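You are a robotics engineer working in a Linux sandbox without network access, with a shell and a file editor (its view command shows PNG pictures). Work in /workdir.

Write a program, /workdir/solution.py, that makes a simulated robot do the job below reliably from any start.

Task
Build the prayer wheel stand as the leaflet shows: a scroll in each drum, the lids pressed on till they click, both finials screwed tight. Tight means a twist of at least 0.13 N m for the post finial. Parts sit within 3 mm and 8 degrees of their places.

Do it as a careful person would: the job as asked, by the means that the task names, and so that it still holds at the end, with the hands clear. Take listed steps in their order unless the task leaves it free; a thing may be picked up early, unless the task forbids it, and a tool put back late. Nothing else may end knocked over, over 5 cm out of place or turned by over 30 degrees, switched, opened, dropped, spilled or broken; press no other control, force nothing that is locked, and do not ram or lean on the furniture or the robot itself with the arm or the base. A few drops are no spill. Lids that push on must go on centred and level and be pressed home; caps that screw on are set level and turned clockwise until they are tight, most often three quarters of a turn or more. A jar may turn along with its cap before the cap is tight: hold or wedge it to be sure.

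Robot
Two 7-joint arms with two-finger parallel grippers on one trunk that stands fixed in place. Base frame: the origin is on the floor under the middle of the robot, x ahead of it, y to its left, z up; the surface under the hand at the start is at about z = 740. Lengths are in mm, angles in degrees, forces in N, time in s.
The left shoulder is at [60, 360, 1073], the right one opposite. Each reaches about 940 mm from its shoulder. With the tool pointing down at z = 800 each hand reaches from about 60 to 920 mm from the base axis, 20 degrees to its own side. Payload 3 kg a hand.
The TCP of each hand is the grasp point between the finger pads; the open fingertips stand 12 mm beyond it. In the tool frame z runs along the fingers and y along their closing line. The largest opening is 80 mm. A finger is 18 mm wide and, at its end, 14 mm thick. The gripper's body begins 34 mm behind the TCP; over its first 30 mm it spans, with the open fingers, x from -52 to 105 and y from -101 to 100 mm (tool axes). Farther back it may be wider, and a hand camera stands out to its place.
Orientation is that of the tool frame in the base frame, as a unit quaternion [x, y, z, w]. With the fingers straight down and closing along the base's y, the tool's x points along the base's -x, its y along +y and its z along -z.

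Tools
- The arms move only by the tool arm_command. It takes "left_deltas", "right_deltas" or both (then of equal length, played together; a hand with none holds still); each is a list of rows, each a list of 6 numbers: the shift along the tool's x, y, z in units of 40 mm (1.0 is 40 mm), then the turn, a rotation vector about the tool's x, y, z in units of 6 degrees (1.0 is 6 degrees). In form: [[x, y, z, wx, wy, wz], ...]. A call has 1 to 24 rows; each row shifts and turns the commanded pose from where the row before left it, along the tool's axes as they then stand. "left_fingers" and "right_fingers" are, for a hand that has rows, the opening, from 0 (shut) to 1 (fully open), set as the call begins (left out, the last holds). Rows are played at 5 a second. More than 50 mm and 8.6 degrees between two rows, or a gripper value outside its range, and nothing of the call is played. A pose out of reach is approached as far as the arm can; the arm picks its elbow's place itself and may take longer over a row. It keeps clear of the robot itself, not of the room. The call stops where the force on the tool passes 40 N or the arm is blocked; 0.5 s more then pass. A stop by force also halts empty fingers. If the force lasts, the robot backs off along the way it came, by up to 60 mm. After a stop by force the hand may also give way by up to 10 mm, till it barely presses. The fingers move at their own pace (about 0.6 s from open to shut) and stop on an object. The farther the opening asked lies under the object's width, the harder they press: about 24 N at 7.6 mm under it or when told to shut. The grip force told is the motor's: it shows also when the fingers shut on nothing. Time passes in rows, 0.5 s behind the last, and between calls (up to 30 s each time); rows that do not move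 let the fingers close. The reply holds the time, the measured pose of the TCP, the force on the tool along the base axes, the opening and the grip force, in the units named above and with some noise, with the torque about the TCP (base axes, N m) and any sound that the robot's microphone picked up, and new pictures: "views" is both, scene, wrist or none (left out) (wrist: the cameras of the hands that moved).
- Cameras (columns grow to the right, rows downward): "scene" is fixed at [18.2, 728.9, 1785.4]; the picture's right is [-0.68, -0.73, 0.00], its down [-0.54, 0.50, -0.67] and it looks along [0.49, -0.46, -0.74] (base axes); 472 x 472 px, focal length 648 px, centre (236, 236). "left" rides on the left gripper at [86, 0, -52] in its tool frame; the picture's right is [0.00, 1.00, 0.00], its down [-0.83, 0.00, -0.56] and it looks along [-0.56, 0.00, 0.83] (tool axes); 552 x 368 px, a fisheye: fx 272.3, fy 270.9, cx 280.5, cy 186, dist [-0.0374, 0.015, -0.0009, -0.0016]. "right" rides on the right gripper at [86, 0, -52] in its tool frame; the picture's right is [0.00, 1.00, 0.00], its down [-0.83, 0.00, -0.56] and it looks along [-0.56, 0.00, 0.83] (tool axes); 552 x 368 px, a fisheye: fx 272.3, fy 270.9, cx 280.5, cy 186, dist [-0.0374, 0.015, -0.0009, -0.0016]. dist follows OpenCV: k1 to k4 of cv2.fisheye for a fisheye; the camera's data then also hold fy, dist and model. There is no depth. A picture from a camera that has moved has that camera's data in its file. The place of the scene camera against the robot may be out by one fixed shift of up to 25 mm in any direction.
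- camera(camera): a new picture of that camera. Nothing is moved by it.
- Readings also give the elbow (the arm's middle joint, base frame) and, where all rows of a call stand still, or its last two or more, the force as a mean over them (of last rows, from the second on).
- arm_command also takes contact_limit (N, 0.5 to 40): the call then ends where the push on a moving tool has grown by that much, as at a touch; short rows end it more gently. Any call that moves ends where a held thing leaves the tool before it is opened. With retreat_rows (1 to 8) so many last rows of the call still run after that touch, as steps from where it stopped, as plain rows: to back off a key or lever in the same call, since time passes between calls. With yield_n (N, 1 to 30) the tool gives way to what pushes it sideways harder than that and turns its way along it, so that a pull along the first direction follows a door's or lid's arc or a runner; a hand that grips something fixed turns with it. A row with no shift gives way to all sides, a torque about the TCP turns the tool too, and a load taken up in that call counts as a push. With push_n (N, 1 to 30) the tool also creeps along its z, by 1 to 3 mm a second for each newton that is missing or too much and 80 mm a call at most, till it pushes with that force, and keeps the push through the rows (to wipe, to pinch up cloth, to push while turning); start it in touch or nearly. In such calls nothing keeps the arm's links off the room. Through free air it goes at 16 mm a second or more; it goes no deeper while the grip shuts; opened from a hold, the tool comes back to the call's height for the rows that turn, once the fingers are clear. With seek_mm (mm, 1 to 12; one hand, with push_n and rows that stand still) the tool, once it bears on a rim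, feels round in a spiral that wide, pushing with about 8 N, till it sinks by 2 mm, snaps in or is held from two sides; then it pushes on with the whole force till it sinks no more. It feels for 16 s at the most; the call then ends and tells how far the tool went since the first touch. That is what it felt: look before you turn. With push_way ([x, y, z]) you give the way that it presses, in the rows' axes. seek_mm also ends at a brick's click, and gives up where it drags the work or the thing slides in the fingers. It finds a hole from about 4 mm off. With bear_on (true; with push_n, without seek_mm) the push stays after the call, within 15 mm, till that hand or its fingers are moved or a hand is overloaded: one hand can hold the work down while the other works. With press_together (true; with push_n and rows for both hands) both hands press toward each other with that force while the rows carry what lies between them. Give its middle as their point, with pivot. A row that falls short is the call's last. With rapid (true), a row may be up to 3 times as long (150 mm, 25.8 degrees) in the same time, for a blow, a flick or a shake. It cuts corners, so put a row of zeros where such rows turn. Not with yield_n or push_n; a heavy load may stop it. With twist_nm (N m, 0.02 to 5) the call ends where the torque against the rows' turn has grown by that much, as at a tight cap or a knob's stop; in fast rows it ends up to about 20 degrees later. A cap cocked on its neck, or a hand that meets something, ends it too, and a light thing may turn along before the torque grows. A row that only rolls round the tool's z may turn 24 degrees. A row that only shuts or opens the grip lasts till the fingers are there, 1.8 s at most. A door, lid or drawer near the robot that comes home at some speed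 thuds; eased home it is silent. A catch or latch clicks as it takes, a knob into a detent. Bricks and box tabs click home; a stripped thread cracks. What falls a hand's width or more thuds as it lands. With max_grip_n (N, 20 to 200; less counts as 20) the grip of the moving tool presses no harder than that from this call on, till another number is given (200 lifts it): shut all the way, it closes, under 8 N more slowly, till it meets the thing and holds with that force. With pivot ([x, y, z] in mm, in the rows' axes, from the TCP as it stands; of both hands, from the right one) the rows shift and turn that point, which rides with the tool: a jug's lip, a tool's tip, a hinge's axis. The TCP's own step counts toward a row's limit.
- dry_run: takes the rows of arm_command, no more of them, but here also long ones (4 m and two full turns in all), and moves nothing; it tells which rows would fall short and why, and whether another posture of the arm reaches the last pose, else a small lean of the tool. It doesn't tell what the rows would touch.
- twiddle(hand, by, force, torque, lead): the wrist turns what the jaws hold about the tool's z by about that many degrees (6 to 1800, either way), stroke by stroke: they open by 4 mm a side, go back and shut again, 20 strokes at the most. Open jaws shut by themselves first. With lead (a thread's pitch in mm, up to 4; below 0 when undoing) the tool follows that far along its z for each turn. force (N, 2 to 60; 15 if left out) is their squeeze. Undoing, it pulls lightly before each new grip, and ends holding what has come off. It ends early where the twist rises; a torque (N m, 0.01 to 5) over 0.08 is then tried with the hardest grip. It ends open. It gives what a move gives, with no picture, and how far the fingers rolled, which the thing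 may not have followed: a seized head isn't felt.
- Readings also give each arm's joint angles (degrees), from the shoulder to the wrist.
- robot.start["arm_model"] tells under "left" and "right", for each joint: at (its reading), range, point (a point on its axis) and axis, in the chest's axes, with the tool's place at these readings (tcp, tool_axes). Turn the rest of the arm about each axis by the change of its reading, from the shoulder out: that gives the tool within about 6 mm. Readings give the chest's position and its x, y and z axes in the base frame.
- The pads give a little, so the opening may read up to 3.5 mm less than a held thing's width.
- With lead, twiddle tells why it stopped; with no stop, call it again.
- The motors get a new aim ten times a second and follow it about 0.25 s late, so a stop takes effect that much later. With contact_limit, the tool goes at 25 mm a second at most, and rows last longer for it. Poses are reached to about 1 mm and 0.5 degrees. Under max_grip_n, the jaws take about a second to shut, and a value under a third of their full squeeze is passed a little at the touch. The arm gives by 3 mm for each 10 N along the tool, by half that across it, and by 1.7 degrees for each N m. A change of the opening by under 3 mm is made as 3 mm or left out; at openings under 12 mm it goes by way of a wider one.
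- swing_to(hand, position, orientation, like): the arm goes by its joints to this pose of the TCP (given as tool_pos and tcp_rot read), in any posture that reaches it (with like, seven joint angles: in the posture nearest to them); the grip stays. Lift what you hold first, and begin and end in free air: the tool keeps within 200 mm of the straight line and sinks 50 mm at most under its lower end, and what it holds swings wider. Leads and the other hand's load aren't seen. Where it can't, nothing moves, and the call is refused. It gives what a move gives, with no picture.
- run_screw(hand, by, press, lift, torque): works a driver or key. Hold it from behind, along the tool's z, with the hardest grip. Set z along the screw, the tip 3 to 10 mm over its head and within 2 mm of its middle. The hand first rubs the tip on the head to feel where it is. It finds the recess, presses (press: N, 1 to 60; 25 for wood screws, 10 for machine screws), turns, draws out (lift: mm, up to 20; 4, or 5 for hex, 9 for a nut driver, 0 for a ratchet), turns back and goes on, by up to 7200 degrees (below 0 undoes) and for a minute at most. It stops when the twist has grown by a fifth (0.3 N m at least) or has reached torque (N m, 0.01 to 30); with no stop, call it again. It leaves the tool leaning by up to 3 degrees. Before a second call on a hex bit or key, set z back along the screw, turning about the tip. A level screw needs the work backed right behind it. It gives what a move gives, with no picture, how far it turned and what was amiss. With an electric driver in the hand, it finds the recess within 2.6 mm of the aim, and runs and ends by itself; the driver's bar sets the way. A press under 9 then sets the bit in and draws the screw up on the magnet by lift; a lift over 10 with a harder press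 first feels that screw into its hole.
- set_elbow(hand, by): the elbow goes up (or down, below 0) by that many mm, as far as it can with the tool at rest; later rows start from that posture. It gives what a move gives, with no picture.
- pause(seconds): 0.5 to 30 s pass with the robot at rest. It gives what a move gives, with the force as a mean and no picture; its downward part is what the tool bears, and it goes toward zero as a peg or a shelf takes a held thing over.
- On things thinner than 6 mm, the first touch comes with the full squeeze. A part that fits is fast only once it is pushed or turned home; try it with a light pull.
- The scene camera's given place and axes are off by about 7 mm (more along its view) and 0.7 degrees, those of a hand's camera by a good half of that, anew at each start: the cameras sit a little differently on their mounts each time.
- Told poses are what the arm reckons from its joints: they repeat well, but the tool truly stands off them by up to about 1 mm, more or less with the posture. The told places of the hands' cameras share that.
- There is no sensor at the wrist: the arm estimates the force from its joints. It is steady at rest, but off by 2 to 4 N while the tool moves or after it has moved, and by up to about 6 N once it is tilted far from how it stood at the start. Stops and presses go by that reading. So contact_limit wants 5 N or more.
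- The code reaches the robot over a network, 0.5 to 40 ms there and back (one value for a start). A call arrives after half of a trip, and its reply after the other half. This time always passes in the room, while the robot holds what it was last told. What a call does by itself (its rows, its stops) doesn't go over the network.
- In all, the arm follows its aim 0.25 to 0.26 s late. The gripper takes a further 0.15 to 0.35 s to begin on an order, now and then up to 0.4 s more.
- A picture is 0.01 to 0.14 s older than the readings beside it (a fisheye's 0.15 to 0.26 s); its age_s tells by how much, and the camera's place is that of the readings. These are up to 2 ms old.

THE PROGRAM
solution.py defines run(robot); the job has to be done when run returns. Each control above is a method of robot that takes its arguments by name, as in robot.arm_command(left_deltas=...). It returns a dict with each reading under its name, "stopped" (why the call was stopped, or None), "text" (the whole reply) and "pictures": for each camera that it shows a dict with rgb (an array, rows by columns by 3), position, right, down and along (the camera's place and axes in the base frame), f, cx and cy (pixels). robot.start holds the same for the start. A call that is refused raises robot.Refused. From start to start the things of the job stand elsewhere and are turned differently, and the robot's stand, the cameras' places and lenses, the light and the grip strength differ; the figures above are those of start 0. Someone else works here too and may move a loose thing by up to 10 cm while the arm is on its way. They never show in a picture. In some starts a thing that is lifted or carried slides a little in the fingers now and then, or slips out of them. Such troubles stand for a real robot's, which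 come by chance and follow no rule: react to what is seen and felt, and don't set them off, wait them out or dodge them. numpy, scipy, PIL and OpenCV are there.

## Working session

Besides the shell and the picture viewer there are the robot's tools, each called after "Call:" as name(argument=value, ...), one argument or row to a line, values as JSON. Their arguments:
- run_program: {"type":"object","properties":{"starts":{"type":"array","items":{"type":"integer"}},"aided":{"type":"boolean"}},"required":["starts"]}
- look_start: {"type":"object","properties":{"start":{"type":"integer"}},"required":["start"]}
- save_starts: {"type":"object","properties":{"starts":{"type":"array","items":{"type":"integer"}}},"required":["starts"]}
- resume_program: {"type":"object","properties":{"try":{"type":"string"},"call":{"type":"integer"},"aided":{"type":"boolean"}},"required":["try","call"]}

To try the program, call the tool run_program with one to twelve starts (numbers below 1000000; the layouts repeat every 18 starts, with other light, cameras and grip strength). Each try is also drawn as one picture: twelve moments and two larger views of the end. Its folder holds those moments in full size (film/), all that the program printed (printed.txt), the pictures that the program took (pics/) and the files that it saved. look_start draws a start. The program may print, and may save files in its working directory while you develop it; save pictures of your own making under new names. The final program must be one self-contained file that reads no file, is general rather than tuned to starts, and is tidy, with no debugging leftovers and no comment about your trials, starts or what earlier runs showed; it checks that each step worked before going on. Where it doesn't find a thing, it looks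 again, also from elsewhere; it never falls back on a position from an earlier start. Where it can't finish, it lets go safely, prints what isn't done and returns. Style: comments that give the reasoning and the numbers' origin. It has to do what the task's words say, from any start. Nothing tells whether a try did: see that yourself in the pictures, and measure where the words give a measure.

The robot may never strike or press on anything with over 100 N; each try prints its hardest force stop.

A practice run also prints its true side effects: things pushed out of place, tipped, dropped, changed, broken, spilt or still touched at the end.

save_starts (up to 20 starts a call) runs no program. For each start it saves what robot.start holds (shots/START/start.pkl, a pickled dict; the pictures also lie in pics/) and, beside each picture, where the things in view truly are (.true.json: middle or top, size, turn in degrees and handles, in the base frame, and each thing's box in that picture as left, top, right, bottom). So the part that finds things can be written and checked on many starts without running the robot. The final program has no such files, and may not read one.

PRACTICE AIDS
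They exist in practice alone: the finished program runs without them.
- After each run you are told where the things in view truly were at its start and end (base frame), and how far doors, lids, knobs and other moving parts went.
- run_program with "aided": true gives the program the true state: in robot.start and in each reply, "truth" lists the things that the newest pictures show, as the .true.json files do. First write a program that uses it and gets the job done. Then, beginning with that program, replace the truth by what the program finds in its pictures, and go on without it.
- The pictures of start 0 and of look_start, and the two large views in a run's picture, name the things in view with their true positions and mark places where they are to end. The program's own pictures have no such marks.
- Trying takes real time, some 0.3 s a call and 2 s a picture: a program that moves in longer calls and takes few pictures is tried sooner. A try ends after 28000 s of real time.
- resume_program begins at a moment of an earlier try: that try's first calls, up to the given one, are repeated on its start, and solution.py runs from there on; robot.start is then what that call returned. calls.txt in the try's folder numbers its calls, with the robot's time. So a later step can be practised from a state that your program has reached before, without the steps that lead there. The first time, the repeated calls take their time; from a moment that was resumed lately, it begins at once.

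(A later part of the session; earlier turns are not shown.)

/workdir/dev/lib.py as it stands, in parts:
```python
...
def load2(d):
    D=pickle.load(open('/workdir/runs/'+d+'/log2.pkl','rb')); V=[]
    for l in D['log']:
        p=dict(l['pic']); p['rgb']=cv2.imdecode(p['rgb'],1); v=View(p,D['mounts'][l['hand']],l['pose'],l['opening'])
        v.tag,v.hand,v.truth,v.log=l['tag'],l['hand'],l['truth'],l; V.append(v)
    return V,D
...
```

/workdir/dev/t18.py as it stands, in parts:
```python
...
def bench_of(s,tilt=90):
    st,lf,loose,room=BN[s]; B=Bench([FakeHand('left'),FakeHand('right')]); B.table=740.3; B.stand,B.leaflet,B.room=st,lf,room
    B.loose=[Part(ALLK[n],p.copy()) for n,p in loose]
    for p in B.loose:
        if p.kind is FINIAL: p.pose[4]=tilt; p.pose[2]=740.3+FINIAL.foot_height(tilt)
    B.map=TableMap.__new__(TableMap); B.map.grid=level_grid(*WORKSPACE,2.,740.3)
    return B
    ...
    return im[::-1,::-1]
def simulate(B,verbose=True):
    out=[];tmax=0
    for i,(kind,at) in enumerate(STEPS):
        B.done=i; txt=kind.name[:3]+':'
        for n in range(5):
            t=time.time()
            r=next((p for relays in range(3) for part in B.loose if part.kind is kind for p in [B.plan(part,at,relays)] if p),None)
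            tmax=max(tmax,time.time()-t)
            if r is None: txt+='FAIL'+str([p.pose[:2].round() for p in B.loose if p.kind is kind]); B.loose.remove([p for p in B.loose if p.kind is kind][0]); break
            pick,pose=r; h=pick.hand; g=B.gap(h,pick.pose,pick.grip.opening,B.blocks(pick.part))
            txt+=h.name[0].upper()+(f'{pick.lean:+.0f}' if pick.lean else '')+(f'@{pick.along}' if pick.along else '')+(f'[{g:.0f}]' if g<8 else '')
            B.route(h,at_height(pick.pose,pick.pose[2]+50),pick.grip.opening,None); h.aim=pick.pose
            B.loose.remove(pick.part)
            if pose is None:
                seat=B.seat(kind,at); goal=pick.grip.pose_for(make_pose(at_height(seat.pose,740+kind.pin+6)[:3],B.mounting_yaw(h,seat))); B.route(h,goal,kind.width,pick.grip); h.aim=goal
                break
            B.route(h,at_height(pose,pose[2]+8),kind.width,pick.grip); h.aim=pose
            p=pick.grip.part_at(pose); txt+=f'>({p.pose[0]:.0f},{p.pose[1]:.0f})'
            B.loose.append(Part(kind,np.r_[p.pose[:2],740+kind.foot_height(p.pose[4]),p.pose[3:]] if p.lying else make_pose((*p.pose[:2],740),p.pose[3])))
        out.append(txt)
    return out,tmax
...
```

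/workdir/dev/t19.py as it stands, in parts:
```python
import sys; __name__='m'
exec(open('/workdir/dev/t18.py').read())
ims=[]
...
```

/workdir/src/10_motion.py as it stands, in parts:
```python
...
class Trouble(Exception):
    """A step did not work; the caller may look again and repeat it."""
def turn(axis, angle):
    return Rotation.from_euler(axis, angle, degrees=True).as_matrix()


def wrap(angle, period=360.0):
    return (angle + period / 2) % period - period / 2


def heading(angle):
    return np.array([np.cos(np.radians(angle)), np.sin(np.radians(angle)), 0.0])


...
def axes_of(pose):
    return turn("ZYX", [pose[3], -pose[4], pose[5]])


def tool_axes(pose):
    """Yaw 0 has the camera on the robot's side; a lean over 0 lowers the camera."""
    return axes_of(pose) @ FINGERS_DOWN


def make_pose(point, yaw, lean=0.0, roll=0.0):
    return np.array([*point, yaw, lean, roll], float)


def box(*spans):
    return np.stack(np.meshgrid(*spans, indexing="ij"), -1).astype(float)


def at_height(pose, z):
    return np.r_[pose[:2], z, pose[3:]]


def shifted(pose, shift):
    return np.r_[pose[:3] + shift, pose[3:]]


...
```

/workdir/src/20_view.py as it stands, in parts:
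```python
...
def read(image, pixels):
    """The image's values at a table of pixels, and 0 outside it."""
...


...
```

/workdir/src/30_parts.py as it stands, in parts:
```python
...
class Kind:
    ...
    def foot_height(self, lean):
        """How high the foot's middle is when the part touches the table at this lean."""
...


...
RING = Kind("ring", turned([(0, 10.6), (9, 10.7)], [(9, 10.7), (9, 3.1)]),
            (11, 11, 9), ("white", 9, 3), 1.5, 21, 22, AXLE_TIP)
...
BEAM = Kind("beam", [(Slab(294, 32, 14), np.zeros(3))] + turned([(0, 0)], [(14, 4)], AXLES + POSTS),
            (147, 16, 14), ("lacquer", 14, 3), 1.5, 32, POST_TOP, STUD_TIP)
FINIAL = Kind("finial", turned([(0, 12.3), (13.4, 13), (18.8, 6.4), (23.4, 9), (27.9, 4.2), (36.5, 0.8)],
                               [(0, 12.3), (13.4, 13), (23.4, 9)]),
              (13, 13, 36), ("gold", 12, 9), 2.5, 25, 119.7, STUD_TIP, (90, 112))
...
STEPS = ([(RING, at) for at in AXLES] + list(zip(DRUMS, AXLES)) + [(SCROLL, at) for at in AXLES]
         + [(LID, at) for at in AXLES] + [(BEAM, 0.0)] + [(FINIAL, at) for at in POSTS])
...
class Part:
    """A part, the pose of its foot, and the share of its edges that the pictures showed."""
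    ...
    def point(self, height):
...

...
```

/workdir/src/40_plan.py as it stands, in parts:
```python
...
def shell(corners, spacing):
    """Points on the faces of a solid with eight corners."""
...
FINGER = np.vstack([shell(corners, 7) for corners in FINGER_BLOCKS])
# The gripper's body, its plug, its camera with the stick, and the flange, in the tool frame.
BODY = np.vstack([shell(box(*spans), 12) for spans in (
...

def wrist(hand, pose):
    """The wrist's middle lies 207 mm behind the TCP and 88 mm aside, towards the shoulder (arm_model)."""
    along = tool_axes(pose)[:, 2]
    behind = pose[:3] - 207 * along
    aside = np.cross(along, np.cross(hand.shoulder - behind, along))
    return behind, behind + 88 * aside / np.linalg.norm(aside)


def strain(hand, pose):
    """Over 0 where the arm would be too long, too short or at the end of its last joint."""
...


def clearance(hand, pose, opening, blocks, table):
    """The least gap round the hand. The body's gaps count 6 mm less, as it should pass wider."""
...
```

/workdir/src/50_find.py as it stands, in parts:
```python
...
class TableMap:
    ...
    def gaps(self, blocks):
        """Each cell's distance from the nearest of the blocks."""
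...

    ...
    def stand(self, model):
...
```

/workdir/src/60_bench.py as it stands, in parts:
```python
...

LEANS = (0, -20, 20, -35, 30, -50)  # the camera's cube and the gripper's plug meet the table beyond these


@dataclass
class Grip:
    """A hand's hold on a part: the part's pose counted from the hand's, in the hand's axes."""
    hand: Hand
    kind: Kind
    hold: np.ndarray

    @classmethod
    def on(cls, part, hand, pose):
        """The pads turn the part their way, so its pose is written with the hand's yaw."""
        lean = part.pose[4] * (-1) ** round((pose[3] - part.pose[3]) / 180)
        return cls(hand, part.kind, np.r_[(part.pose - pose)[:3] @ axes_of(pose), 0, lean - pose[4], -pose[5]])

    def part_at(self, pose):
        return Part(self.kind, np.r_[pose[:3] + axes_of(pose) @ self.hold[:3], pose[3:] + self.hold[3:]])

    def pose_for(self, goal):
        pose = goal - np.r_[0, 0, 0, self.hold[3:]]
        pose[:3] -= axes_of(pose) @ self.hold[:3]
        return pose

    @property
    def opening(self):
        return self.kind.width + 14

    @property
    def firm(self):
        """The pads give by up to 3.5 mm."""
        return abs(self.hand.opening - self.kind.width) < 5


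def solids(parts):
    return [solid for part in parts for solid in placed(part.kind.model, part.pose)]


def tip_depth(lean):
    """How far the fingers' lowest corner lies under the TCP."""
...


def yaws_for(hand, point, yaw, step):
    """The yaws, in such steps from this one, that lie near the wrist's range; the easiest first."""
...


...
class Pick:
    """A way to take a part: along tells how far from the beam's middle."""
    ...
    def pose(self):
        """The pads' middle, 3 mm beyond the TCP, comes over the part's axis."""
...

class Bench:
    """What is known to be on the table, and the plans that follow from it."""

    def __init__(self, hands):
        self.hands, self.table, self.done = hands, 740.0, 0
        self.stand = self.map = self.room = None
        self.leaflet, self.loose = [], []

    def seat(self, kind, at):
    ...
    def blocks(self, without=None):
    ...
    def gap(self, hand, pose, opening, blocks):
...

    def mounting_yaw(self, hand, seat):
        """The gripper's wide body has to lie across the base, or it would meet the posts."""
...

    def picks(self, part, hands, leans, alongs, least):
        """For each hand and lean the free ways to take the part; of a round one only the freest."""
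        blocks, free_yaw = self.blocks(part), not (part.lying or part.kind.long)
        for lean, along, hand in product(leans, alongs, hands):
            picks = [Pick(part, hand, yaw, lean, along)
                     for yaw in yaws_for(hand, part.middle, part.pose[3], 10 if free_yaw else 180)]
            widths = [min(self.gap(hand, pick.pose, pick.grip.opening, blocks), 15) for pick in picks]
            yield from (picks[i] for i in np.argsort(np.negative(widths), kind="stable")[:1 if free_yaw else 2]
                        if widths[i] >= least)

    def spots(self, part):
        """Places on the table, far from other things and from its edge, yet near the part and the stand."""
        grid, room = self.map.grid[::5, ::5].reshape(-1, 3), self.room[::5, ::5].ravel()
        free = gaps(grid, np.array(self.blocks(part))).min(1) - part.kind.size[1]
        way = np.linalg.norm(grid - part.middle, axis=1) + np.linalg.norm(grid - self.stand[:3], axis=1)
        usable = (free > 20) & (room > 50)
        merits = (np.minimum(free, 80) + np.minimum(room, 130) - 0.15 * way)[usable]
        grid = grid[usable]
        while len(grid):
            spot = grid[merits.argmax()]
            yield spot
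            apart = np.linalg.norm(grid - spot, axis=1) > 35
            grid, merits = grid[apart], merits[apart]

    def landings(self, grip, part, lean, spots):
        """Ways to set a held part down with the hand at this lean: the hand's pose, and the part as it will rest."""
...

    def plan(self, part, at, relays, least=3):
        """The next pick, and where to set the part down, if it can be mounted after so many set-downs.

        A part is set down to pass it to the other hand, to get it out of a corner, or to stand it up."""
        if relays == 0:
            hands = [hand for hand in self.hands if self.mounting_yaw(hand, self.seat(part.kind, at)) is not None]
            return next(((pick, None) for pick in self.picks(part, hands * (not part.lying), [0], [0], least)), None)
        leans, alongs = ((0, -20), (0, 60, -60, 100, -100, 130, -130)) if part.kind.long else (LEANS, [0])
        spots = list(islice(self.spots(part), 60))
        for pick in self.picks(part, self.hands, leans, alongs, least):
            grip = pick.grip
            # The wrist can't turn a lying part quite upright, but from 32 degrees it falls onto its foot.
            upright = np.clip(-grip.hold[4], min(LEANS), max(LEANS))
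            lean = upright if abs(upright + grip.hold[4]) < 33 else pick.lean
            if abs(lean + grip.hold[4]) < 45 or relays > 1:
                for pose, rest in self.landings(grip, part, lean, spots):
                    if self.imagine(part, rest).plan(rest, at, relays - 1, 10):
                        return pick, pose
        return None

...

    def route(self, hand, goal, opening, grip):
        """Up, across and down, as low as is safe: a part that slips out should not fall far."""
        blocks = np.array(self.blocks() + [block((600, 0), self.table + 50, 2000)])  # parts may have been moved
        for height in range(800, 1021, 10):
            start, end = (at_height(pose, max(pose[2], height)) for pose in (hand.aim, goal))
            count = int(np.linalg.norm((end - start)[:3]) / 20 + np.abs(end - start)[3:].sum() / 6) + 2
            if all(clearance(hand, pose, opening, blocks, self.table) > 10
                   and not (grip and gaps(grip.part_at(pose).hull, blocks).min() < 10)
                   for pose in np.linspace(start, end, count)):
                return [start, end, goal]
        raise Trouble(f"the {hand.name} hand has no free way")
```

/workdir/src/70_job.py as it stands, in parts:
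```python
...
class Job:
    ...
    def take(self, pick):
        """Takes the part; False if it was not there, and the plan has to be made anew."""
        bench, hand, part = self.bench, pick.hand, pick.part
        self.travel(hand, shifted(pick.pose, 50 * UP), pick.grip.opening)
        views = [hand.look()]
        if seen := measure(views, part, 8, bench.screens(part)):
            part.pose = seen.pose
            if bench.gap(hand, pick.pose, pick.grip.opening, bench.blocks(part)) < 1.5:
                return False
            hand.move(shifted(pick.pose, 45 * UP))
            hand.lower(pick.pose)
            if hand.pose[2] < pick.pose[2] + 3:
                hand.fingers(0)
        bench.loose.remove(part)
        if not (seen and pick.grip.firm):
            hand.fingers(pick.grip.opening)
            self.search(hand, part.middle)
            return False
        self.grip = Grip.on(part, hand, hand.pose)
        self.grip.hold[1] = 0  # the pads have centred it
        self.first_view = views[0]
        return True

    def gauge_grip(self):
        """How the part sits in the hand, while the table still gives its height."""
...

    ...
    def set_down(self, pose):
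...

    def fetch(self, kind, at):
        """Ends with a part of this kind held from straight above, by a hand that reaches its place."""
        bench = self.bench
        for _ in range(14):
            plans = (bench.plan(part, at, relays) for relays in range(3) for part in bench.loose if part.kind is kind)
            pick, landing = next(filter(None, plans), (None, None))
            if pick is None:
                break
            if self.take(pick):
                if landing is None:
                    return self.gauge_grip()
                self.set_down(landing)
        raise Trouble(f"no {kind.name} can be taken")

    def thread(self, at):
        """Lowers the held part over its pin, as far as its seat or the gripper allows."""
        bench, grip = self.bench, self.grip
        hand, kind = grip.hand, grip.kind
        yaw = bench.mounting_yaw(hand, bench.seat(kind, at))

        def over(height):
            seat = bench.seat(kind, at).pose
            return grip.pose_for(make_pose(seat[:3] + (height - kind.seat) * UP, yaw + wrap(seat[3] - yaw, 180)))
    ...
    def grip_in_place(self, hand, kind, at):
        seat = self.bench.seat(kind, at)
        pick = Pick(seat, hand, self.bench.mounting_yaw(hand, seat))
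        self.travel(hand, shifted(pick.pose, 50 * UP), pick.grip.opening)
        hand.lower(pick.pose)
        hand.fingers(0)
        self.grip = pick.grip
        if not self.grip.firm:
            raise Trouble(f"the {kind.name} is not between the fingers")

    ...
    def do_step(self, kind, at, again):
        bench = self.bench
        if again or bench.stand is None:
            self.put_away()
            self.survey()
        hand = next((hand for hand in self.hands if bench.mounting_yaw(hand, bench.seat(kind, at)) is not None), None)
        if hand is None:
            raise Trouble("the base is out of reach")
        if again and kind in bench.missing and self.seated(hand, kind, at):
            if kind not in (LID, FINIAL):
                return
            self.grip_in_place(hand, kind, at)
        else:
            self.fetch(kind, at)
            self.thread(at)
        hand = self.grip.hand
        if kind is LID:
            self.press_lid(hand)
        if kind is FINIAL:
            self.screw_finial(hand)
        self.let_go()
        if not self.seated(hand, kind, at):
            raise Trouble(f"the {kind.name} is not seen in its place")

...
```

View /workdir/dev/m.png

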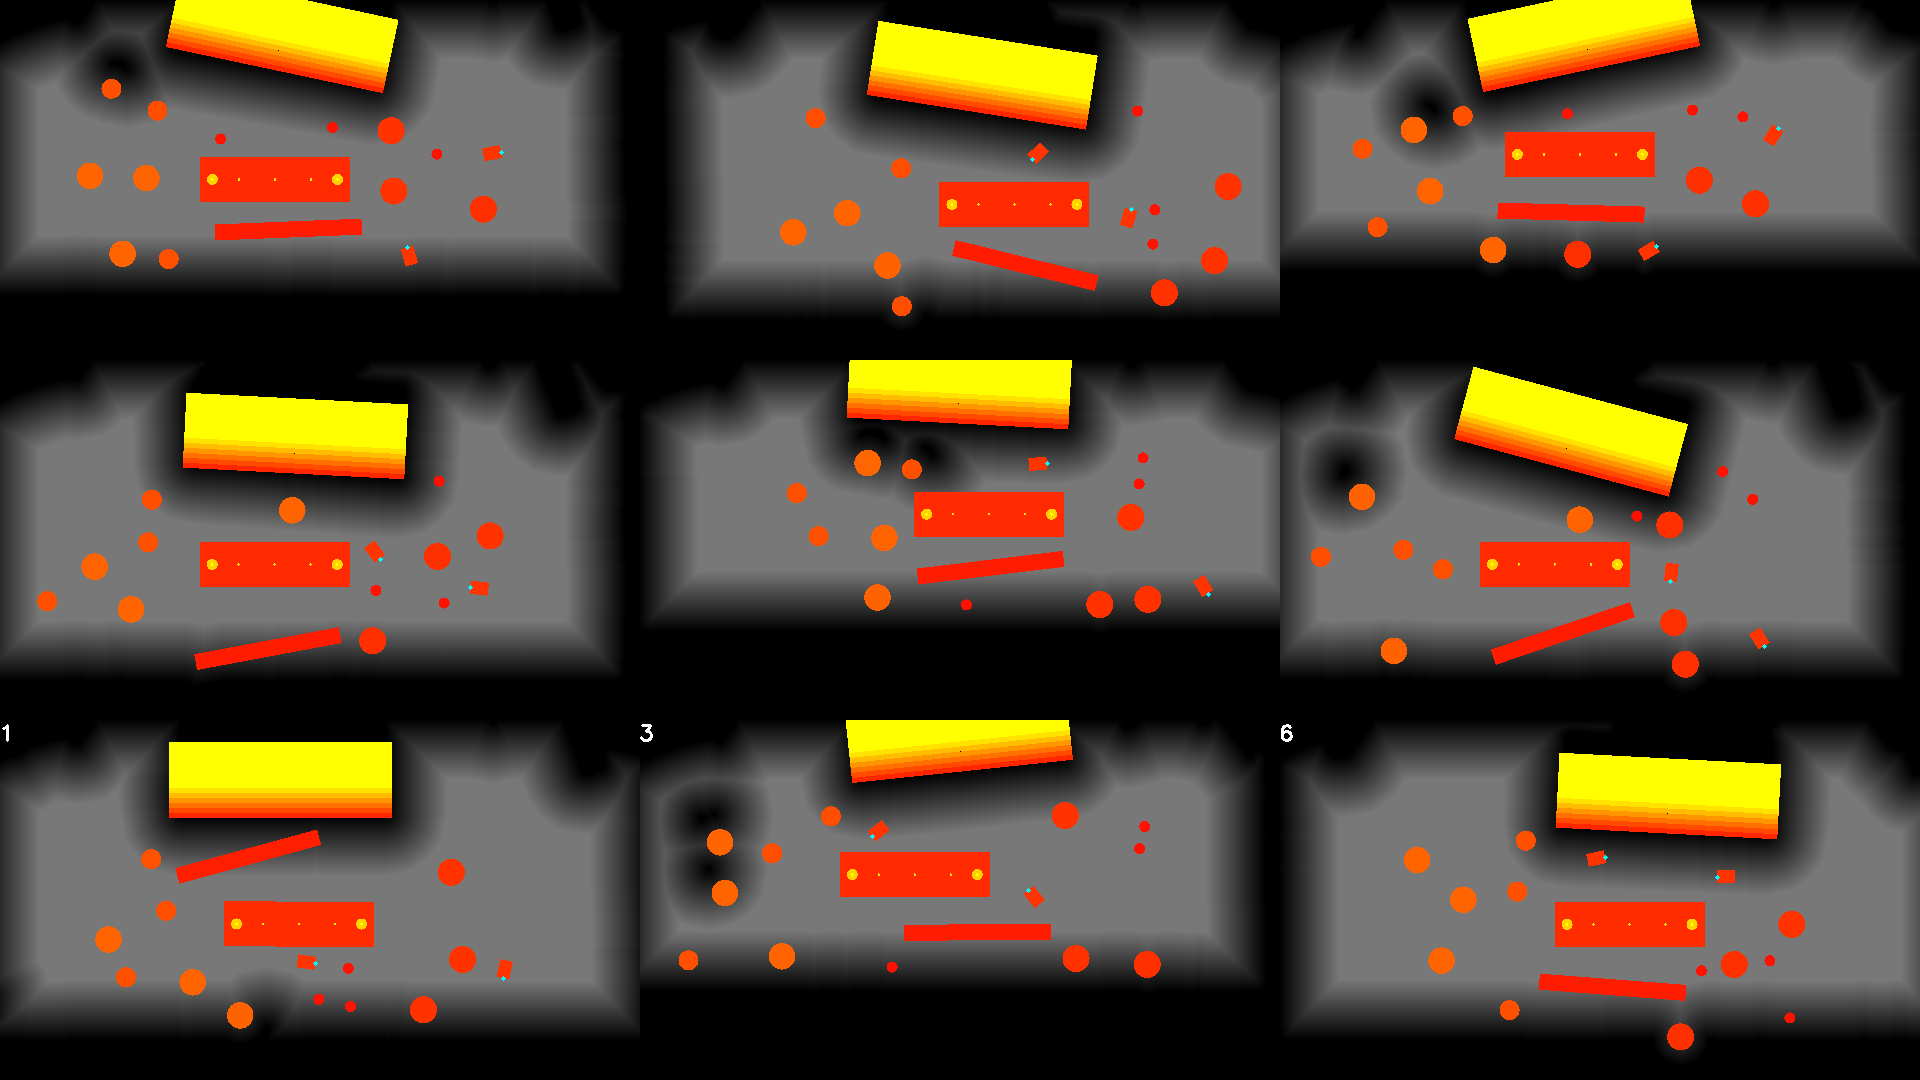

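```bash
cd /workdir; cat > dev/t20.py <<'E'
import sys; __name__='m'
exec(open('/workdir/dev/t18.py').read())
def opts(s,kind,xy):
    B=bench_of(s); i=[k for k,_ in STEPS].index(kind); B.done=i
    keep=[k for k,_ in STEPS[i:]]; B.loose=[p for p in B.loose if p.kind in keep]
    p=min((q for q in B.loose if q.kind is kind),key=lambda q:np.linalg.norm(q.pose[:2]-xy)); bl=B.blocks(p); R={}
    for h in B.hands:
      for lean in range(-50,31,10):
        for along in ((130,-130,138,-138) if kind.long else (0,)):
          for yaw in yaws_for(h,p.middle,p.pose[3],180 if kind.long else 5):
            k=Pick(p,h,yaw,lean,along); q=k.pose; d=0
            if p.lying:
                d=abs(wrap(yaw-p.pose[3],180)); q=make_pose(p.point(14),yaw,lean); q[:3]-=3*tool_axes(q)[:,2]; q[2]=k.pose[2]
            g=B.gap(h,q,kind.width+14+(12 if d>20 else 0),bl); key=int(round(d/15)*15) if p.lying else (lean,along)
            if g>R.get(key,(0,))[0]: R[key]=(round(float(g),1),h.name[0],round(float(yaw)),lean)
    print(s,kind.name,xy,dict(sorted(R.items())))
for s,k,xy in [(1,BEAM,(600,222)),(4,BEAM,(634,217)),(7,BEAM,(644,98)),(11,BEAM,(785,301)),(4,RING,(832,224)),(9,RING,(747,85)),(3,FINIAL,(606,-173)),(3,FINIAL,(765,-10)),(5,FINIAL,(690,61)),(7,FINIAL,(850,21)),(9,FINIAL,(652,14)),(11,FINIAL,(577,204)),(13,FINIAL,(849,308)),(16,FINIAL,(746,-111)),(16,FINIAL,(778,184))]: opts(s,k,xy)
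E
python3 dev/t20.py
```

```text
1 beam (600, 222) {(-50, 130): (9.5, 'l', -88, -50), (-50, 138): (9.5, 'l', -88, -50), (-40, 130): (13.2, 'l', -88, -40), (-40, 138): (13.2, 'l', -88, -40), (-30, 130): (9.1, 'l', -88, -30), (-30, 138): (13.2, 'l', -88, -30), (-20, 130): (1.8, 'l', -88, -20), (-20, 138): (9.5, 'l', -88, -20), (-10, 138): (2.4, 'l', -88, -10), (10, -138): (2.4, 'r', 92, 10), (20, -138): (9.5, 'r', 92, 20), (20, -130): (1.8, 'r', 92, 20), (30, -138): (8.2, 'r', 92, 30), (30, -130): (8.2, 'r', 92, 30)}
4 beam (634, 217) {(-50, 130): (9.8, 'l', 88, -50), (-50, 138): (9.8, 'l', 88, -50), (-40, 130): (10.4, 'l', 88, -40), (-40, 138): (17.8, 'l', 88, -40), (-30, 130): (3.6, 'l', 88, -30), (-30, 138): (10.7, 'l', 88, -30), (-20, 130): (1.2, 'l', -92, -20), (-20, 138): (3.9, 'l', 88, -20), (-10, 138): (1.2, 'l', -92, -10), (10, -138): (1.2, 'r', 88, 10), (20, -138): (3.9, 'l', -92, 20), (20, -130): (1.2, 'r', 88, 20), (30, -138): (8.5, 'l', -92, 30), (30, -130): (3.6, 'l', -92, 30)}
7 beam (644, 98) {(-10, -138): (2.6, 'l', -83, -10), (0, -138): (2.5, 'l', -83, 0), (0, -130): (2.6, 'l', -83, 0), (10, -138): (3.6, 'l', -83, 10), (10, -130): (2.6, 'l', -83, 10), (20, -138): (7.0, 'l', -83, 20), (20, -130): (3.4, 'l', -83, 20), (30, -138): (8.4, 'l', -83, 30), (30, -130): (6.8, 'l', -83, 30)}
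11 beam (785, 301) {(-50, 130): (10.5, 'l', 105, -50), (-50, 138): (10.5, 'l', 105, -50), (-40, -138): (4.7, 'l', -75, -40), (-40, -130): (3.9, 'l', -75, -40), (-40, 130): (22.4, 'l', 105, -40), (-40, 138): (22.4, 'l', 105, -40), (-30, -138): (6.3, 'l', -75, -30), (-30, -130): (5.0, 'l', -75, -30), (-30, 130): (24.4, 'l', 105, -30), (-30, 138): (27.2, 'l', 105, -30), (-20, -138): (11.1, 'l', -75, -20), (-20, -130): (9.0, 'l', -75, -20), (-20, 130): (22.7, 'l', 105, -20), (-20, 138): (24.4, 'l', 105, -20), (-10, -138): (13.6, 'l', -75, -10), (-10, -130): (11.7, 'l', -75, -10), (-10, 130): (19.1, 'l', 105, -10), (-10, 138): (20.7, 'l', 105, -10), (0, -138): (16.5, 'l', -75, 0), (0, -130): (14.6, 'l', -75, 0), (0, 130): (14.6, 'l', 105, 0), (0, 138): (16.5, 'l', 105, 0), (10, -138): (20.7, 'l', -75, 10), (10, -130): (19.1, 'l', -75, 10), (10, 130): (11.7, 'l', 105, 10), (10, 138): (13.6, 'l', 105, 10), (20, -138): (24.4, 'l', -75, 20), (20, -130): (22.7, 'l', -75, 20), (20, 130): (9.0, 'l', 105, 20), (20, 138): (11.1, 'l', 105, 20), (30, -138): (9.2, 'l', -75, 30), (30, -130): (9.2, 'l', -75, 30), (30, 130): (5.0, 'l', 105, 30), (30, 138): (6.3, 'l', 105, 30)}
4 ring (832, 224) {(-10, 0): (4.7, 'l', -190, -10), (10, 0): (7.6, 'l', -5, 10)}
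9 ring (747, 85) {(0, 0): (1.1, 'l', -40, 0), (10, 0): (2.0, 'l', -45, 10)}
3 finial (606, -173) {0: (0.8, 'l', -192, -50), 15: (19.2, 'r', 183, -40), 30: (30.6, 'r', 198, -30), 45: (33.0, 'r', 203, -30), 60: (32.1, 'l', 43, 10), 75: (32.0, 'r', 83, 10), 90: (32.5, 'r', 78, 10)}
3 finial (765, -10) {}
5 finial (690, 61) {0: (7.5, 'l', -138, -50), 15: (17.6, 'l', -123, -40), 30: (15.0, 'l', -118, -30), 45: (10.2, 'r', 87, 20), 60: (12.9, 'r', 102, 20), 75: (12.8, 'r', 107, 20), 90: (10.1, 'r', 122, 20)}
7 finial (850, 21) {}
9 finial (652, 14) {0: (0.4, 'r', 179, -50), 15: (16.5, 'r', 194, -40), 30: (29.6, 'l', -151, -30), 45: (33.0, 'r', 214, -30), 60: (35.4, 'l', 54, 10), 75: (36.0, 'r', 94, 10), 90: (37.0, 'r', 89, 10)}
11 finial (577, 204) {60: (7.7, 'r', 17, 20), 75: (10.2, 'l', 7, 20), 90: (9.7, 'l', -183, -50)}
13 finial (849, 308) {45: (4.0, 'l', -191, 0), 60: (2.9, 'l', -176, 0), 75: (3.6, 'l', -156, 0)}
16 finial (746, -111) {30: (3.1, 'r', 126, -10), 45: (15.3, 'r', 141, -10), 60: (11.9, 'r', 146, -10), 75: (23.8, 'r', 11, -10), 90: (29.8, 'r', 1, 0)}
16 finial (778, 184) {45: (4.6, 'l', -28, 0), 60: (3.7, 'l', -23, -10), 75: (3.1, 'l', -148, -20), 90: (2.7, 'l', 17, -10)}
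```

```bash
cd /workdir; python3 - <<'E'
exec(open('dev/lib.py').read())
V,D=load2('020_start3'); print([t for v in V for t in v.truth if 'leaf' in t['name']][:1])
E
python3 - <<'E'
s=open('/workdir/src/40_plan.py').read()
old=s[s.index("# The gripper's body"):s.index("def wrist(")]
new='''CAMERA = box((-14, 14), (-14, 14), (-14, 14)) @ turn("y", -34).T + [92, 0, -65]
# The gripper's body, its plug, its camera's stick, and the flange, in the tool frame.
BODY = np.vstack([shell(CAMERA, 12)] + [shell(box(*spans), 12) for spans in (
    ((-24, 24), (-102, 102), (-100, -34)), ((-52, -24), (-17, 17), (-80, -42)), ((24, 80), (-10, 10), (-100, -66)),
    ((-44, 44), (-44, 44), (-150, -105)), ((-28, 28), (-90, 90), (-150, -110)))])


'''
s=s.replace(old,new)
open('/workdir/src/40_plan.py','w').write(s)

s=open('/workdir/src/60_bench.py').read()
s=s.replace('''LEANS = (0, -20, 20, -35, 30, -50)  # the camera's cube and the gripper's plug meet the table beyond these''',
'''LEANS = (0, -10, 10, -20, 20, -30, 30, -40, -50)  # beyond these the camera or the gripper's plug meets the table''')
s=s.replace('''    hold: np.ndarray

    @classmethod
    def on(cls, part, hand, pose):
        """The pads turn the part their way, so its pose is written with the hand's yaw."""
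        lean = part.pose[4] * (-1) ** round((pose[3] - part.pose[3]) / 180)
        return cls(hand, part.kind, np.r_[(part.pose - pose)[:3] @ axes_of(pose), 0, lean - pose[4], -pose[5]])
''','''    hold: np.ndarray
    opening: float
''')
s=s.replace('''    @property
    def opening(self):
        return self.kind.width + 14

''','')
s=s.replace("return abs(self.hand.opening - self.kind.width) < 5","return self.hand.opening > self.kind.width - 5")
old=s[s.index("@dataclass\nclass Pick"):s.index("class Bench")]
new='''@dataclass
class Pick:
    """A way to take a part. Along counts from the beam's middle; askew, a lying part is pinched anyhow."""
    part: Part
    hand: Hand
    yaw: float
    lean: float = 0.0
    along: float = 0.0
    askew: bool = False

    @property
    def pose(self):
        """The pads' middle, 3 mm beyond the TCP, comes over the part's axis."""
        kind = self.part.kind
        yaw = self.yaw + wrap(self.part.pose[3] - self.yaw, 180) * (kind.long or self.part.lying and not self.askew)
        pose = make_pose(self.part.point((0.47 if self.askew else 0.39) * kind.size[2]) + self.along * heading(yaw),
                         yaw, self.lean)
        pose[:3] -= 3 * tool_axes(pose)[:, 2]
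        floor = self.part.pose[2] - kind.foot_height(self.part.pose[4])
        tips = max(1.5, kind.width - 33) if self.part.lying else kind.tips  # the gripper's body passes over it
        return at_height(pose, floor + tips + tip_depth(self.lean))

    @property
    def opening(self):
        kind = self.part.kind
        return min((np.hypot(kind.width / 2, kind.size[2]) if self.askew else kind.width) + 14, 80)

    def grip(self, pose):
        """The pads turn the part their way and centre it, so its pose is written with the hand's yaw."""
        part = self.part
        lean = part.pose[4] * (-1) ** round((pose[3] - part.pose[3]) / 180)
        offset = (part.pose - pose)[:3] @ axes_of(pose) * [1, 0, 1]
        return Grip(self.hand, part.kind, np.r_[offset, 0, lean - pose[4], -pose[5]], self.opening)


'''
s=s.replace(old,new)
old=s[s.index("    def picks("):s.index("    def spots(")]
new='''    def picks(self, part, hands, leans, least):
        """Yields free ways to take the part, the plainest first."""
        blocks = self.blocks(part)
        for askew, lean, hand in product((False, True)[:1 + part.lying], leans, hands):
            any_yaw = askew or not (part.lying or part.kind.long)
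            along = 136 * -np.sign(lean) if part.kind.long else 0  # a hand leans outwards, or it would meet the beam
            best, widest = None, least
            for yaw in yaws_for(hand, part.middle, part.pose[3], 5 if any_yaw else 180):
                pick = Pick(part, hand, yaw, lean, along, askew)
                gap = self.gap(hand, pick.pose, pick.opening, blocks)
                if gap >= least and not any_yaw:
                    yield pick
                elif gap >= widest:
                    best, widest = pick, gap
                    if gap > 12:
                        break
            if best:
                yield best

'''
s=s.replace(old,new)
old=s[s.index("    def plan("):s.index("    def route(")]
new='''    def plan(self, part, relays, least):
        """The next pick, and where to set the part down, if it can be mounted after so many set-downs.

        A part is set down to pass it to the other hand, to get it out of a corner, or to stand it up."""
        if relays == 0:
            seat = self.seat(*STEPS[self.done])
            hands = [hand for hand in self.hands if not part.lying and self.mounting_yaw(hand, seat) is not None]
            return next(((pick, None) for pick in self.picks(part, hands, [0], least)), None)
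        righting = part.lying and relays == 1
        spots = list(islice(self.spots(part), 60))
        for pick in self.picks(part, self.hands, (30, -50, 20, -40) if righting else LEANS, least):
            grip = pick.grip(pick.pose)
            # The wrist can't turn a lying part quite upright, but from 32 degrees it falls onto its foot.
            lean = np.clip(-grip.hold[4], min(LEANS), max(LEANS)) if righting else pick.lean
            if righting and (pick.askew or abs(lean + grip.hold[4]) > 33):
                continue
            for pose, rest in self.landings(grip, part, lean, spots):
                if self.later(part, rest).plan(rest, relays - 1, 10):
                    return pick, pose
        return None

    def later(self, part, rest):
        """The bench when the part's turn has come, with the part resting so."""
        bench = copy(self)
        bench.done = [kind for kind, _ in STEPS].index(part.kind, self.done)
        kinds = [kind for kind, _ in STEPS[bench.done:]]
        bench.loose = [rest] + [other for other in self.loose if other is not part and other.kind in kinds]
        return bench

    def next_move(self):
        """The pick and set-down that the present step needs next; no set-down means mounting."""
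        kind = STEPS[self.done][0]
        parts, others = ([part for part in self.loose if (part.kind is kind) == own] for own in (True, False))
        # The stand grows as it is built, so what it would wall in is taken out beforehand.
        trapped = [part for part in others if not any(self.later(part, part).picks(part, self.hands, LEANS, 6))]
        near = [other for other in others if any(np.linalg.norm(other.middle - part.middle) < 130 for part in parts)]
        for group, first, least in ((trapped, 1, 3), (parts, 0, 3), (near, 1, 3), (parts, 0, 0)):
            for relays, part in product(range(first, 3), group):
                if move := self.plan(part, relays, least):
                    return move
        raise Trouble(f"no {kind.name} can be taken")

'''
s=s.replace(old,new)
open('/workdir/src/60_bench.py','w').write(s)

s=open('/workdir/src/70_job.py').read()
s=s.replace("pick.grip.opening","pick.opening")
s=s.replace('''        bench.loose.remove(part)
        if not (seen and pick.grip.firm):''','''        bench.loose.remove(part)
        grip = pick.grip(hand.pose)
        if not (seen and grip.firm and hand.opening < pick.opening - 2):''')
s=s.replace('''        self.grip = Grip.on(part, hand, hand.pose)
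        self.grip.hold[1] = 0  # the pads have centred it
        self.first_view = views[0]
''','''        self.grip, self.first_view = grip, views[0]
''')
old=s[s.index("    def fetch("):s.index("    def thread(")]
new='''    def fetch(self):
        """Ends with the next part held from straight above, by a hand that reaches its place."""
        for _ in range(16):
            pick, landing = self.bench.next_move()
            if self.take(pick):
                if landing is None:
                    return self.gauge_grip()
                self.set_down(landing)
        raise Trouble("it does not get into the hand")

'''
s=s.replace(old,new).replace("self.fetch(kind, at)","self.fetch()").replace("self.grip = pick.grip\n","self.grip = pick.grip(pick.pose)\n")
open('/workdir/src/70_job.py','w').write(s)

s=open('/workdir/dev/t18.py').read()
s=s[:s.index('def simulate')]+'''def simulate(B):
    out=[];tmax=0;t0=time.time()
    for i,(kind,at) in enumerate(STEPS):
        B.done=i; txt=kind.name[:3]+':'
        for n in range(9):
            t=time.time()
            try: pick,pose=B.next_move()
            except Trouble: txt+='FAIL'+str([p.pose[:2].round() for p in B.loose if p.kind is kind]); B.loose.remove([p for p in B.loose if p.kind is kind][0]); break
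            tmax=max(tmax,time.time()-t)
            h=pick.hand; g=B.gap(h,pick.pose,pick.opening,B.blocks(pick.part)); k=pick.part.kind; grip=pick.grip(pick.pose)
            txt+=('' if k is kind else '{'+k.name[:3]+'}')+h.name[0].upper()+(f'{pick.lean:+.0f}' if pick.lean else '')+(f'~{abs(wrap(pick.yaw-pick.part.pose[3],180)):.0f}' if pick.askew else '')+(f'[{g:.0f}]' if g<6 else '')
            B.route(h,at_height(pick.pose,pick.pose[2]+50),pick.opening,None); h.aim=pick.pose
            B.loose.remove(pick.part)
            if pose is None:
                seat=B.seat(kind,at); goal=grip.pose_for(make_pose(at_height(seat.pose,740+kind.pin+26)[:3],B.mounting_yaw(h,seat))); B.route(h,goal,kind.width,grip); h.aim=goal
                break
            B.route(h,at_height(pose,pose[2]+25),k.width,grip); h.aim=pose
            p=grip.part_at(pose); txt+=f'>({p.pose[0]:.0f},{p.pose[1]:.0f})'
            B.loose.append(Part(k,np.r_[p.pose[:2],740.3+k.foot_height(p.pose[4]),p.pose[3:]] if p.lying else make_pose((*p.pose[:2],740.3),p.pose[3])))
        else: txt+='LOOP'; B.loose.remove([p for p in B.loose if p.kind is kind][0])
        out.append(txt)
    return out,tmax,time.time()-t0
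if __name__=='__main__':
    for s in eval(sys.argv[1]):
        B=bench_of(s,int(sys.argv[2]))
        o,t,tt=simulate(B); print(s,f'{t:.1f}s/{tt:.0f}s',' '.join(x for x in o if x[4:] not in('L','R')))
'''
open('/workdir/dev/t18.py','w').write(s)
E
python3 dev/t18.py "range(18)" 90
```

```text
[{'name': 'leaflet', 'centre': [928.0, 107.0, 873.0], 'size': [420.0, 193.0, 265.0], 'yaw': -98.0, 'tilt': 0, 'foot_top_z': [740.0, 1005.0]}]
0 0.9s/6s bea:L-10>(600,380)L fin:L+30>(570,220)L fin:R>(700,-100)R+30>(710,-100)R
1 0.2s/6s rin:R>(700,-90)L scr:L-10>(830,450)L scr:L-30>(800,490)L lid:L-10>(730,-10)L bea:L-20>(700,0)L fin:R+30>(730,0)L fin:L+30>(600,20)L
2 0.2s/5s rin:R>(650,-140)L lid:R>(660,-140)L bea:L-10>(550,480)L fin:L+20>(720,10)L fin:L+30>(580,10)L
3 2.0s/8s rin:{fin}L~40>(560,-130){bea}L>(490,30)R rin:R+10>(820,-220)R fin:L+30>(550,-130)L fin:L~55>(590,-190)R+30>(590,-200)L
4 1.1s/7s rin:R-10>(650,20)L rin:R-30>(650,20)L rin:L-10>(650,420)L bea:L-30>(650,430)L fin:R+30>(650,-30)L fin:R>(780,-90)R+20>(690,-50)L
5 0.8s/11s rin:R-10>(590,0)L lid:R>(710,-80)L fin:L+30>(610,-50)L fin:L-10~35>(670,0)R+30>(680,0)L
6 0.3s/6s lid:R+10>(690,-110)R bea:L-10>(550,380)L fin:R-50>(620,-100)L fin:R+30>(550,-80)L
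7 0.9s/16s rin:R>(670,-120)L rin:R-20>(670,-120)L blu:L-10>(790,380)L scr:L-10>(770,350)L lid:R>(640,-130)L bea:L+10[3]>(650,-130)L fin:R+30>(640,-120)L fin:FAIL[array([850.,  21.])]
8 0.3s/6s rin:R>(650,-20)L scr:L-40>(830,510)L lid:R>(610,-200)L fin:R+30>(680,-50)L fin:R+30>(770,-50)R
9 2.0s/10s rin:R+20>(680,-90)L rin:R>(690,-100)L rin:{gre}L>(770,470)L[6] bea:L+10>(550,480)L fin:L+30>(550,-70)L fin:L~60>(640,0)L+30>(630,0)L
10 0.2s/5s bea:L-10>(550,280)L fin:R+30>(550,-180)L fin:R+30>(570,-190)L
11 1.3s/15s bea:L-10>(730,440)L fin:L+30>(600,-50)L fin:L+20~70>(550,180)L+30>(550,180)L
12 0.4s/5s rin:R>(640,30)L bea:L-10>(550,480)L fin:L+20>(640,0)L fin:R+30>(600,0)L
13 1.1s/9s rin:{fin}L[3]>(650,330)L rin:R-10>(670,-80)L rin:R>(680,-100)L blu:L-10>(700,490)L scr:L-10>(800,500)L lid:R-30>(670,-130)L bea:L-10>(640,70)L fin:L+30>(640,310)L fin:L>(710,0)L+30>(700,0)L
14 0.2s/5s rin:R>(670,-110)L bea:L-10>(590,-140)L fin:R+30>(650,-150)L fin:L+30>(550,-130)L
15 0.2s/5s rin:R>(690,40)L lid:R>(700,-80)L bea:L-10>(550,480)L fin:R+30>(700,-70)L fin:L+30>(600,0)L
16 1.6s/10s rin:{fin}L~60>(580,370)L bea:L-10[6]>(590,-150)L fin:L+30>(600,350)L fin:R~70>(690,-150)R+30[6]>(690,-150)R
17 0.5s/6s rin:R>(600,130)L rin:R>(650,-90)L scr:L-10>(760,350)L lid:R-10>(800,-160)R fin:L+30>(630,-140)L fin:R+30>(650,-150)L
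```

```bash
cd /workdir; cat > dev/t21.py <<'E'
import sys; __name__='m'
exec(open('/workdir/dev/t18.py').read())
B=bench_of(7); p=min((q for q in B.loose if q.kind is FINIAL),key=lambda q:np.linalg.norm(q.pose[:2]-(850,21))); bl=np.array(B.blocks(p)); print(p.pose)
R=[]
for h in B.hands:
  for lean in np.arange(-50,31,2.5):
   for roll in (0,-10,10,-18,18):
    for yaw in yaws_for(h,p.middle,0,5):
        k=Pick(p,h,yaw,lean,0,True); q=k.pose; q[5]=roll; q[2]+=abs(roll)*0.4; st=strain(h,q)
        if st<10: R.append((round(float(clearance(h,q,k.opening,bl,740.3)),1),round(float(st),1),h.name,float(lean),roll,round(float(yaw))))
R.sort(reverse=True)
print([r for r in R if r[4]==0 and r[1]<=0][:6]); print([r for r in R if r[4]==0][:6]); print([r for r in R if r[1]<=0][:8])
E
python3 dev/t21.py
```

```text
[849.91  21.31 753.3   94.23  90.     0.  ]
[(-6.0, -0.2, 'right', -50.0, 0, 175), (-6.0, -0.2, 'left', -37.5, 0, -185), (-6.0, -0.3, 'left', -35.0, 0, -195), (-6.0, -0.7, 'left', -35.0, 0, -210), (-6.0, -0.9, 'left', -35.0, 0, -200), (-6.0, -1.0, 'left', -35.0, 0, -205)]
[(-6.0, 9.9, 'left', 30.0, 0, -45), (-6.0, 9.9, 'left', 27.5, 0, -20), (-6.0, 9.9, 'left', -27.5, 0, -200), (-6.0, 9.7, 'left', 27.5, 0, -25), (-6.0, 9.7, 'left', -27.5, 0, -205), (-6.0, 9.4, 'right', 30.0, 0, 30)]
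[(-4.4, -1.4, 'left', -30.0, 18, -180), (-4.8, -1.9, 'left', -30.0, 18, -175), (-6.0, -0.0, 'right', -45.0, 10, 190), (-6.0, -0.0, 'right', -50.0, 10, 185), (-6.0, -0.1, 'right', -40.0, -18, 205), (-6.0, -0.1, 'right', -47.5, 18, 195), (-6.0, -0.1, 'right', -50.0, -10, 160), (-6.0, -0.1, 'left', -32.5, 18, -195)]
```

```bash
cd /workdir; cat > dev/t21.py <<'E'
import sys; __name__='m'
exec(open('/workdir/dev/t18.py').read())
B=bench_of(7); p=min((q for q in B.loose if q.kind is FINIAL),key=lambda q:np.linalg.norm(q.pose[:2]-(850,21)))
hull=shell(box((-150,150),(-45,45),(0,1)),12)
for r in (25,35,45,60):
  out=[]
  for a in range(90,271,30):
    C=copy(B); C.stand=shifted(B.stand,r*heading(a)); bl=C.blocks(p)
    fit_=gaps(C.stand[:3]+hull@axes_of(C.stand).T,np.array([q.block for q in B.loose])).min()
    best=max(((C.gap(k.hand,k.pose,k.opening,bl),k.lean) for k in C.picks(p,C.hands,range(-50,31,5),0)),default=(-9,0))
    out.append(f'{a}: fit {fit_:.0f} gap {best[0]:.0f}/{best[1]}')
  print(r,' | '.join(out))
E
python3 dev/t21.py
```

```text
25 90: fit 8 gap -9/0 | 120: fit 12 gap -9/0 | 150: fit 8 gap -9/0 | 180: fit 5 gap -9/0 | 210: fit 8 gap -9/0 | 240: fit 16 gap -9/0 | 270: fit 29 gap -9/0
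35 90: fit 0 gap -9/0 | 120: fit 3 gap -9/0 | 150: fit 0 gap -9/0 | 180: fit 0 gap -9/0 | 210: fit 0 gap -9/0 | 240: fit 11 gap -9/0 | 270: fit 29 gap -9/0
45 90: fit 0 gap -9/0 | 120: fit 0 gap -9/0 | 150: fit 0 gap -9/0 | 180: fit 0 gap -9/0 | 210: fit 0 gap -9/0 | 240: fit 6 gap -9/0 | 270: fit 29 gap -9/0
60 90: fit 0 gap -9/0 | 120: fit 0 gap -9/0 | 150: fit 0 gap 4/-40 | 180: fit 0 gap -9/0 | 210: fit 0 gap -9/0 | 240: fit 0 gap -9/0 | 270: fit 29 gap -9/0
```

```bash
cd /workdir; cat > dev/t21.py <<'E'
import sys; __name__='m'
exec(open('/workdir/dev/t18.py').read())
B=bench_of(7); p=min((q for q in B.loose if q.kind is FINIAL),key=lambda q:np.linalg.norm(q.pose[:2]-(850,21))); bl=np.array(B.blocks(p))
FL=np.array([[*(44*heading(a))[:2],z] for a in range(0,360,10) for z in range(-155,-105,7)])
PARTS={'cam':shell(CAMERA,8),'body':shell(box((-24,24),(-102,102),(-100,-34)),8),'plug':shell(box((-52,-24),(-17,17),(-80,-42)),8),'flange':FL,'lobe':shell(box((-25,25),(-90,90),(-150,-110)),8)}
def detail(h,q,op):
    A=tool_axes(q); d={k:gaps(q[:3]+v@A.T,bl).min() for k,v in PARTS.items()}
    f=FINGER+[0,op/2,0]; d['fing']=gaps(q[:3]+np.vstack([f,f*[1,-1,1]])@A.T,bl).min()
    b,m=wrist(h,q); d['l6']=gaps(np.linspace(b,m,5),bl).min()-52; d['arm']=gaps(np.linspace(m,m+(h.shoulder-m)*.3,5),bl).min()-65
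    return d
for up in (0,6):
  R=[]
  for h in B.hands:
    for lean in np.arange(-50,31,2.5):
      for yaw in yaws_for(h,p.middle,0,2.5):
        k=Pick(p,h,yaw,lean,0,True); q=k.pose; q[2]+=up; st=strain(h,q)
        if st<14:
            d=detail(h,q,k.opening); R.append((round(float(min(d.values())),1),round(float(st),1),h.name,float(lean),round(float(yaw)),{a:int(b) for a,b in d.items() if b<12}))
  R.sort(key=lambda r:-r[0])
  for lim in (0,7,14): print(up,lim,[r for r in R if r[1]<=lim][:2])
E
python3 dev/t21.py; python3 - <<'E'
import cv2,numpy as np
im=cv2.imread('/workdir/dev/scenes0.png')
a=[cv2.resize(im[y:y+h,x:x+w],None,fx=3,fy=3,interpolation=cv2.INTER_CUBIC) for x,y,w,h in((200,20,200,220),(760,0,200,220),(1120,0,200,220))]
cv2.imwrite('/workdir/dev/m.png',np.hstack(a))
E
```

```text
0 0 [(0.0, -0.6, 'left', -50.0, -170, {'body': 0, 'plug': 0, 'flange': 0, 'lobe': 0, 'l6': 6}), (0.0, -2.4, 'left', -50.0, -173, {'body': 0, 'plug': 0, 'flange': 0, 'lobe': 0, 'l6': 8})]
0 7 [(0.0, 6.8, 'left', -50.0, -163, {'body': 0, 'plug': 0, 'flange': 0, 'lobe': 0, 'fing': 10, 'l6': 5}), (0.0, 4.0, 'left', -50.0, -165, {'body': 0, 'plug': 0, 'flange': 0, 'lobe': 0, 'fing': 11, 'l6': 5})]
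0 14 [(1.0, 12.4, 'left', -27.5, -188, {'plug': 8, 'flange': 0, 'lobe': 4}), (0.3, 10.5, 'left', -27.5, -195, {'body': 9, 'plug': 8, 'flange': 0, 'lobe': 1})]
6 0 [(0.0, -0.2, 'left', -50.0, -168, {'body': 0, 'plug': 0, 'flange': 0, 'lobe': 0, 'l6': 7}), (0.0, -2.4, 'left', -50.0, -170, {'body': 0, 'plug': 0, 'flange': 0, 'lobe': 0, 'l6': 8})]
6 7 [(0.8, 6.9, 'left', -30.0, -188, {'plug': 11, 'flange': 0, 'lobe': 1}), (0.1, 4.9, 'left', -30.0, -195, {'body': 6, 'plug': 11, 'flange': 0, 'lobe': 0})]
6 14 [(6.9, 13.8, 'left', -25.0, -195, {'flange': 6, 'lobe': 8}), (5.7, 13.4, 'left', -25.0, -198, {'body': 11, 'flange': 6, 'lobe': 5})]
```

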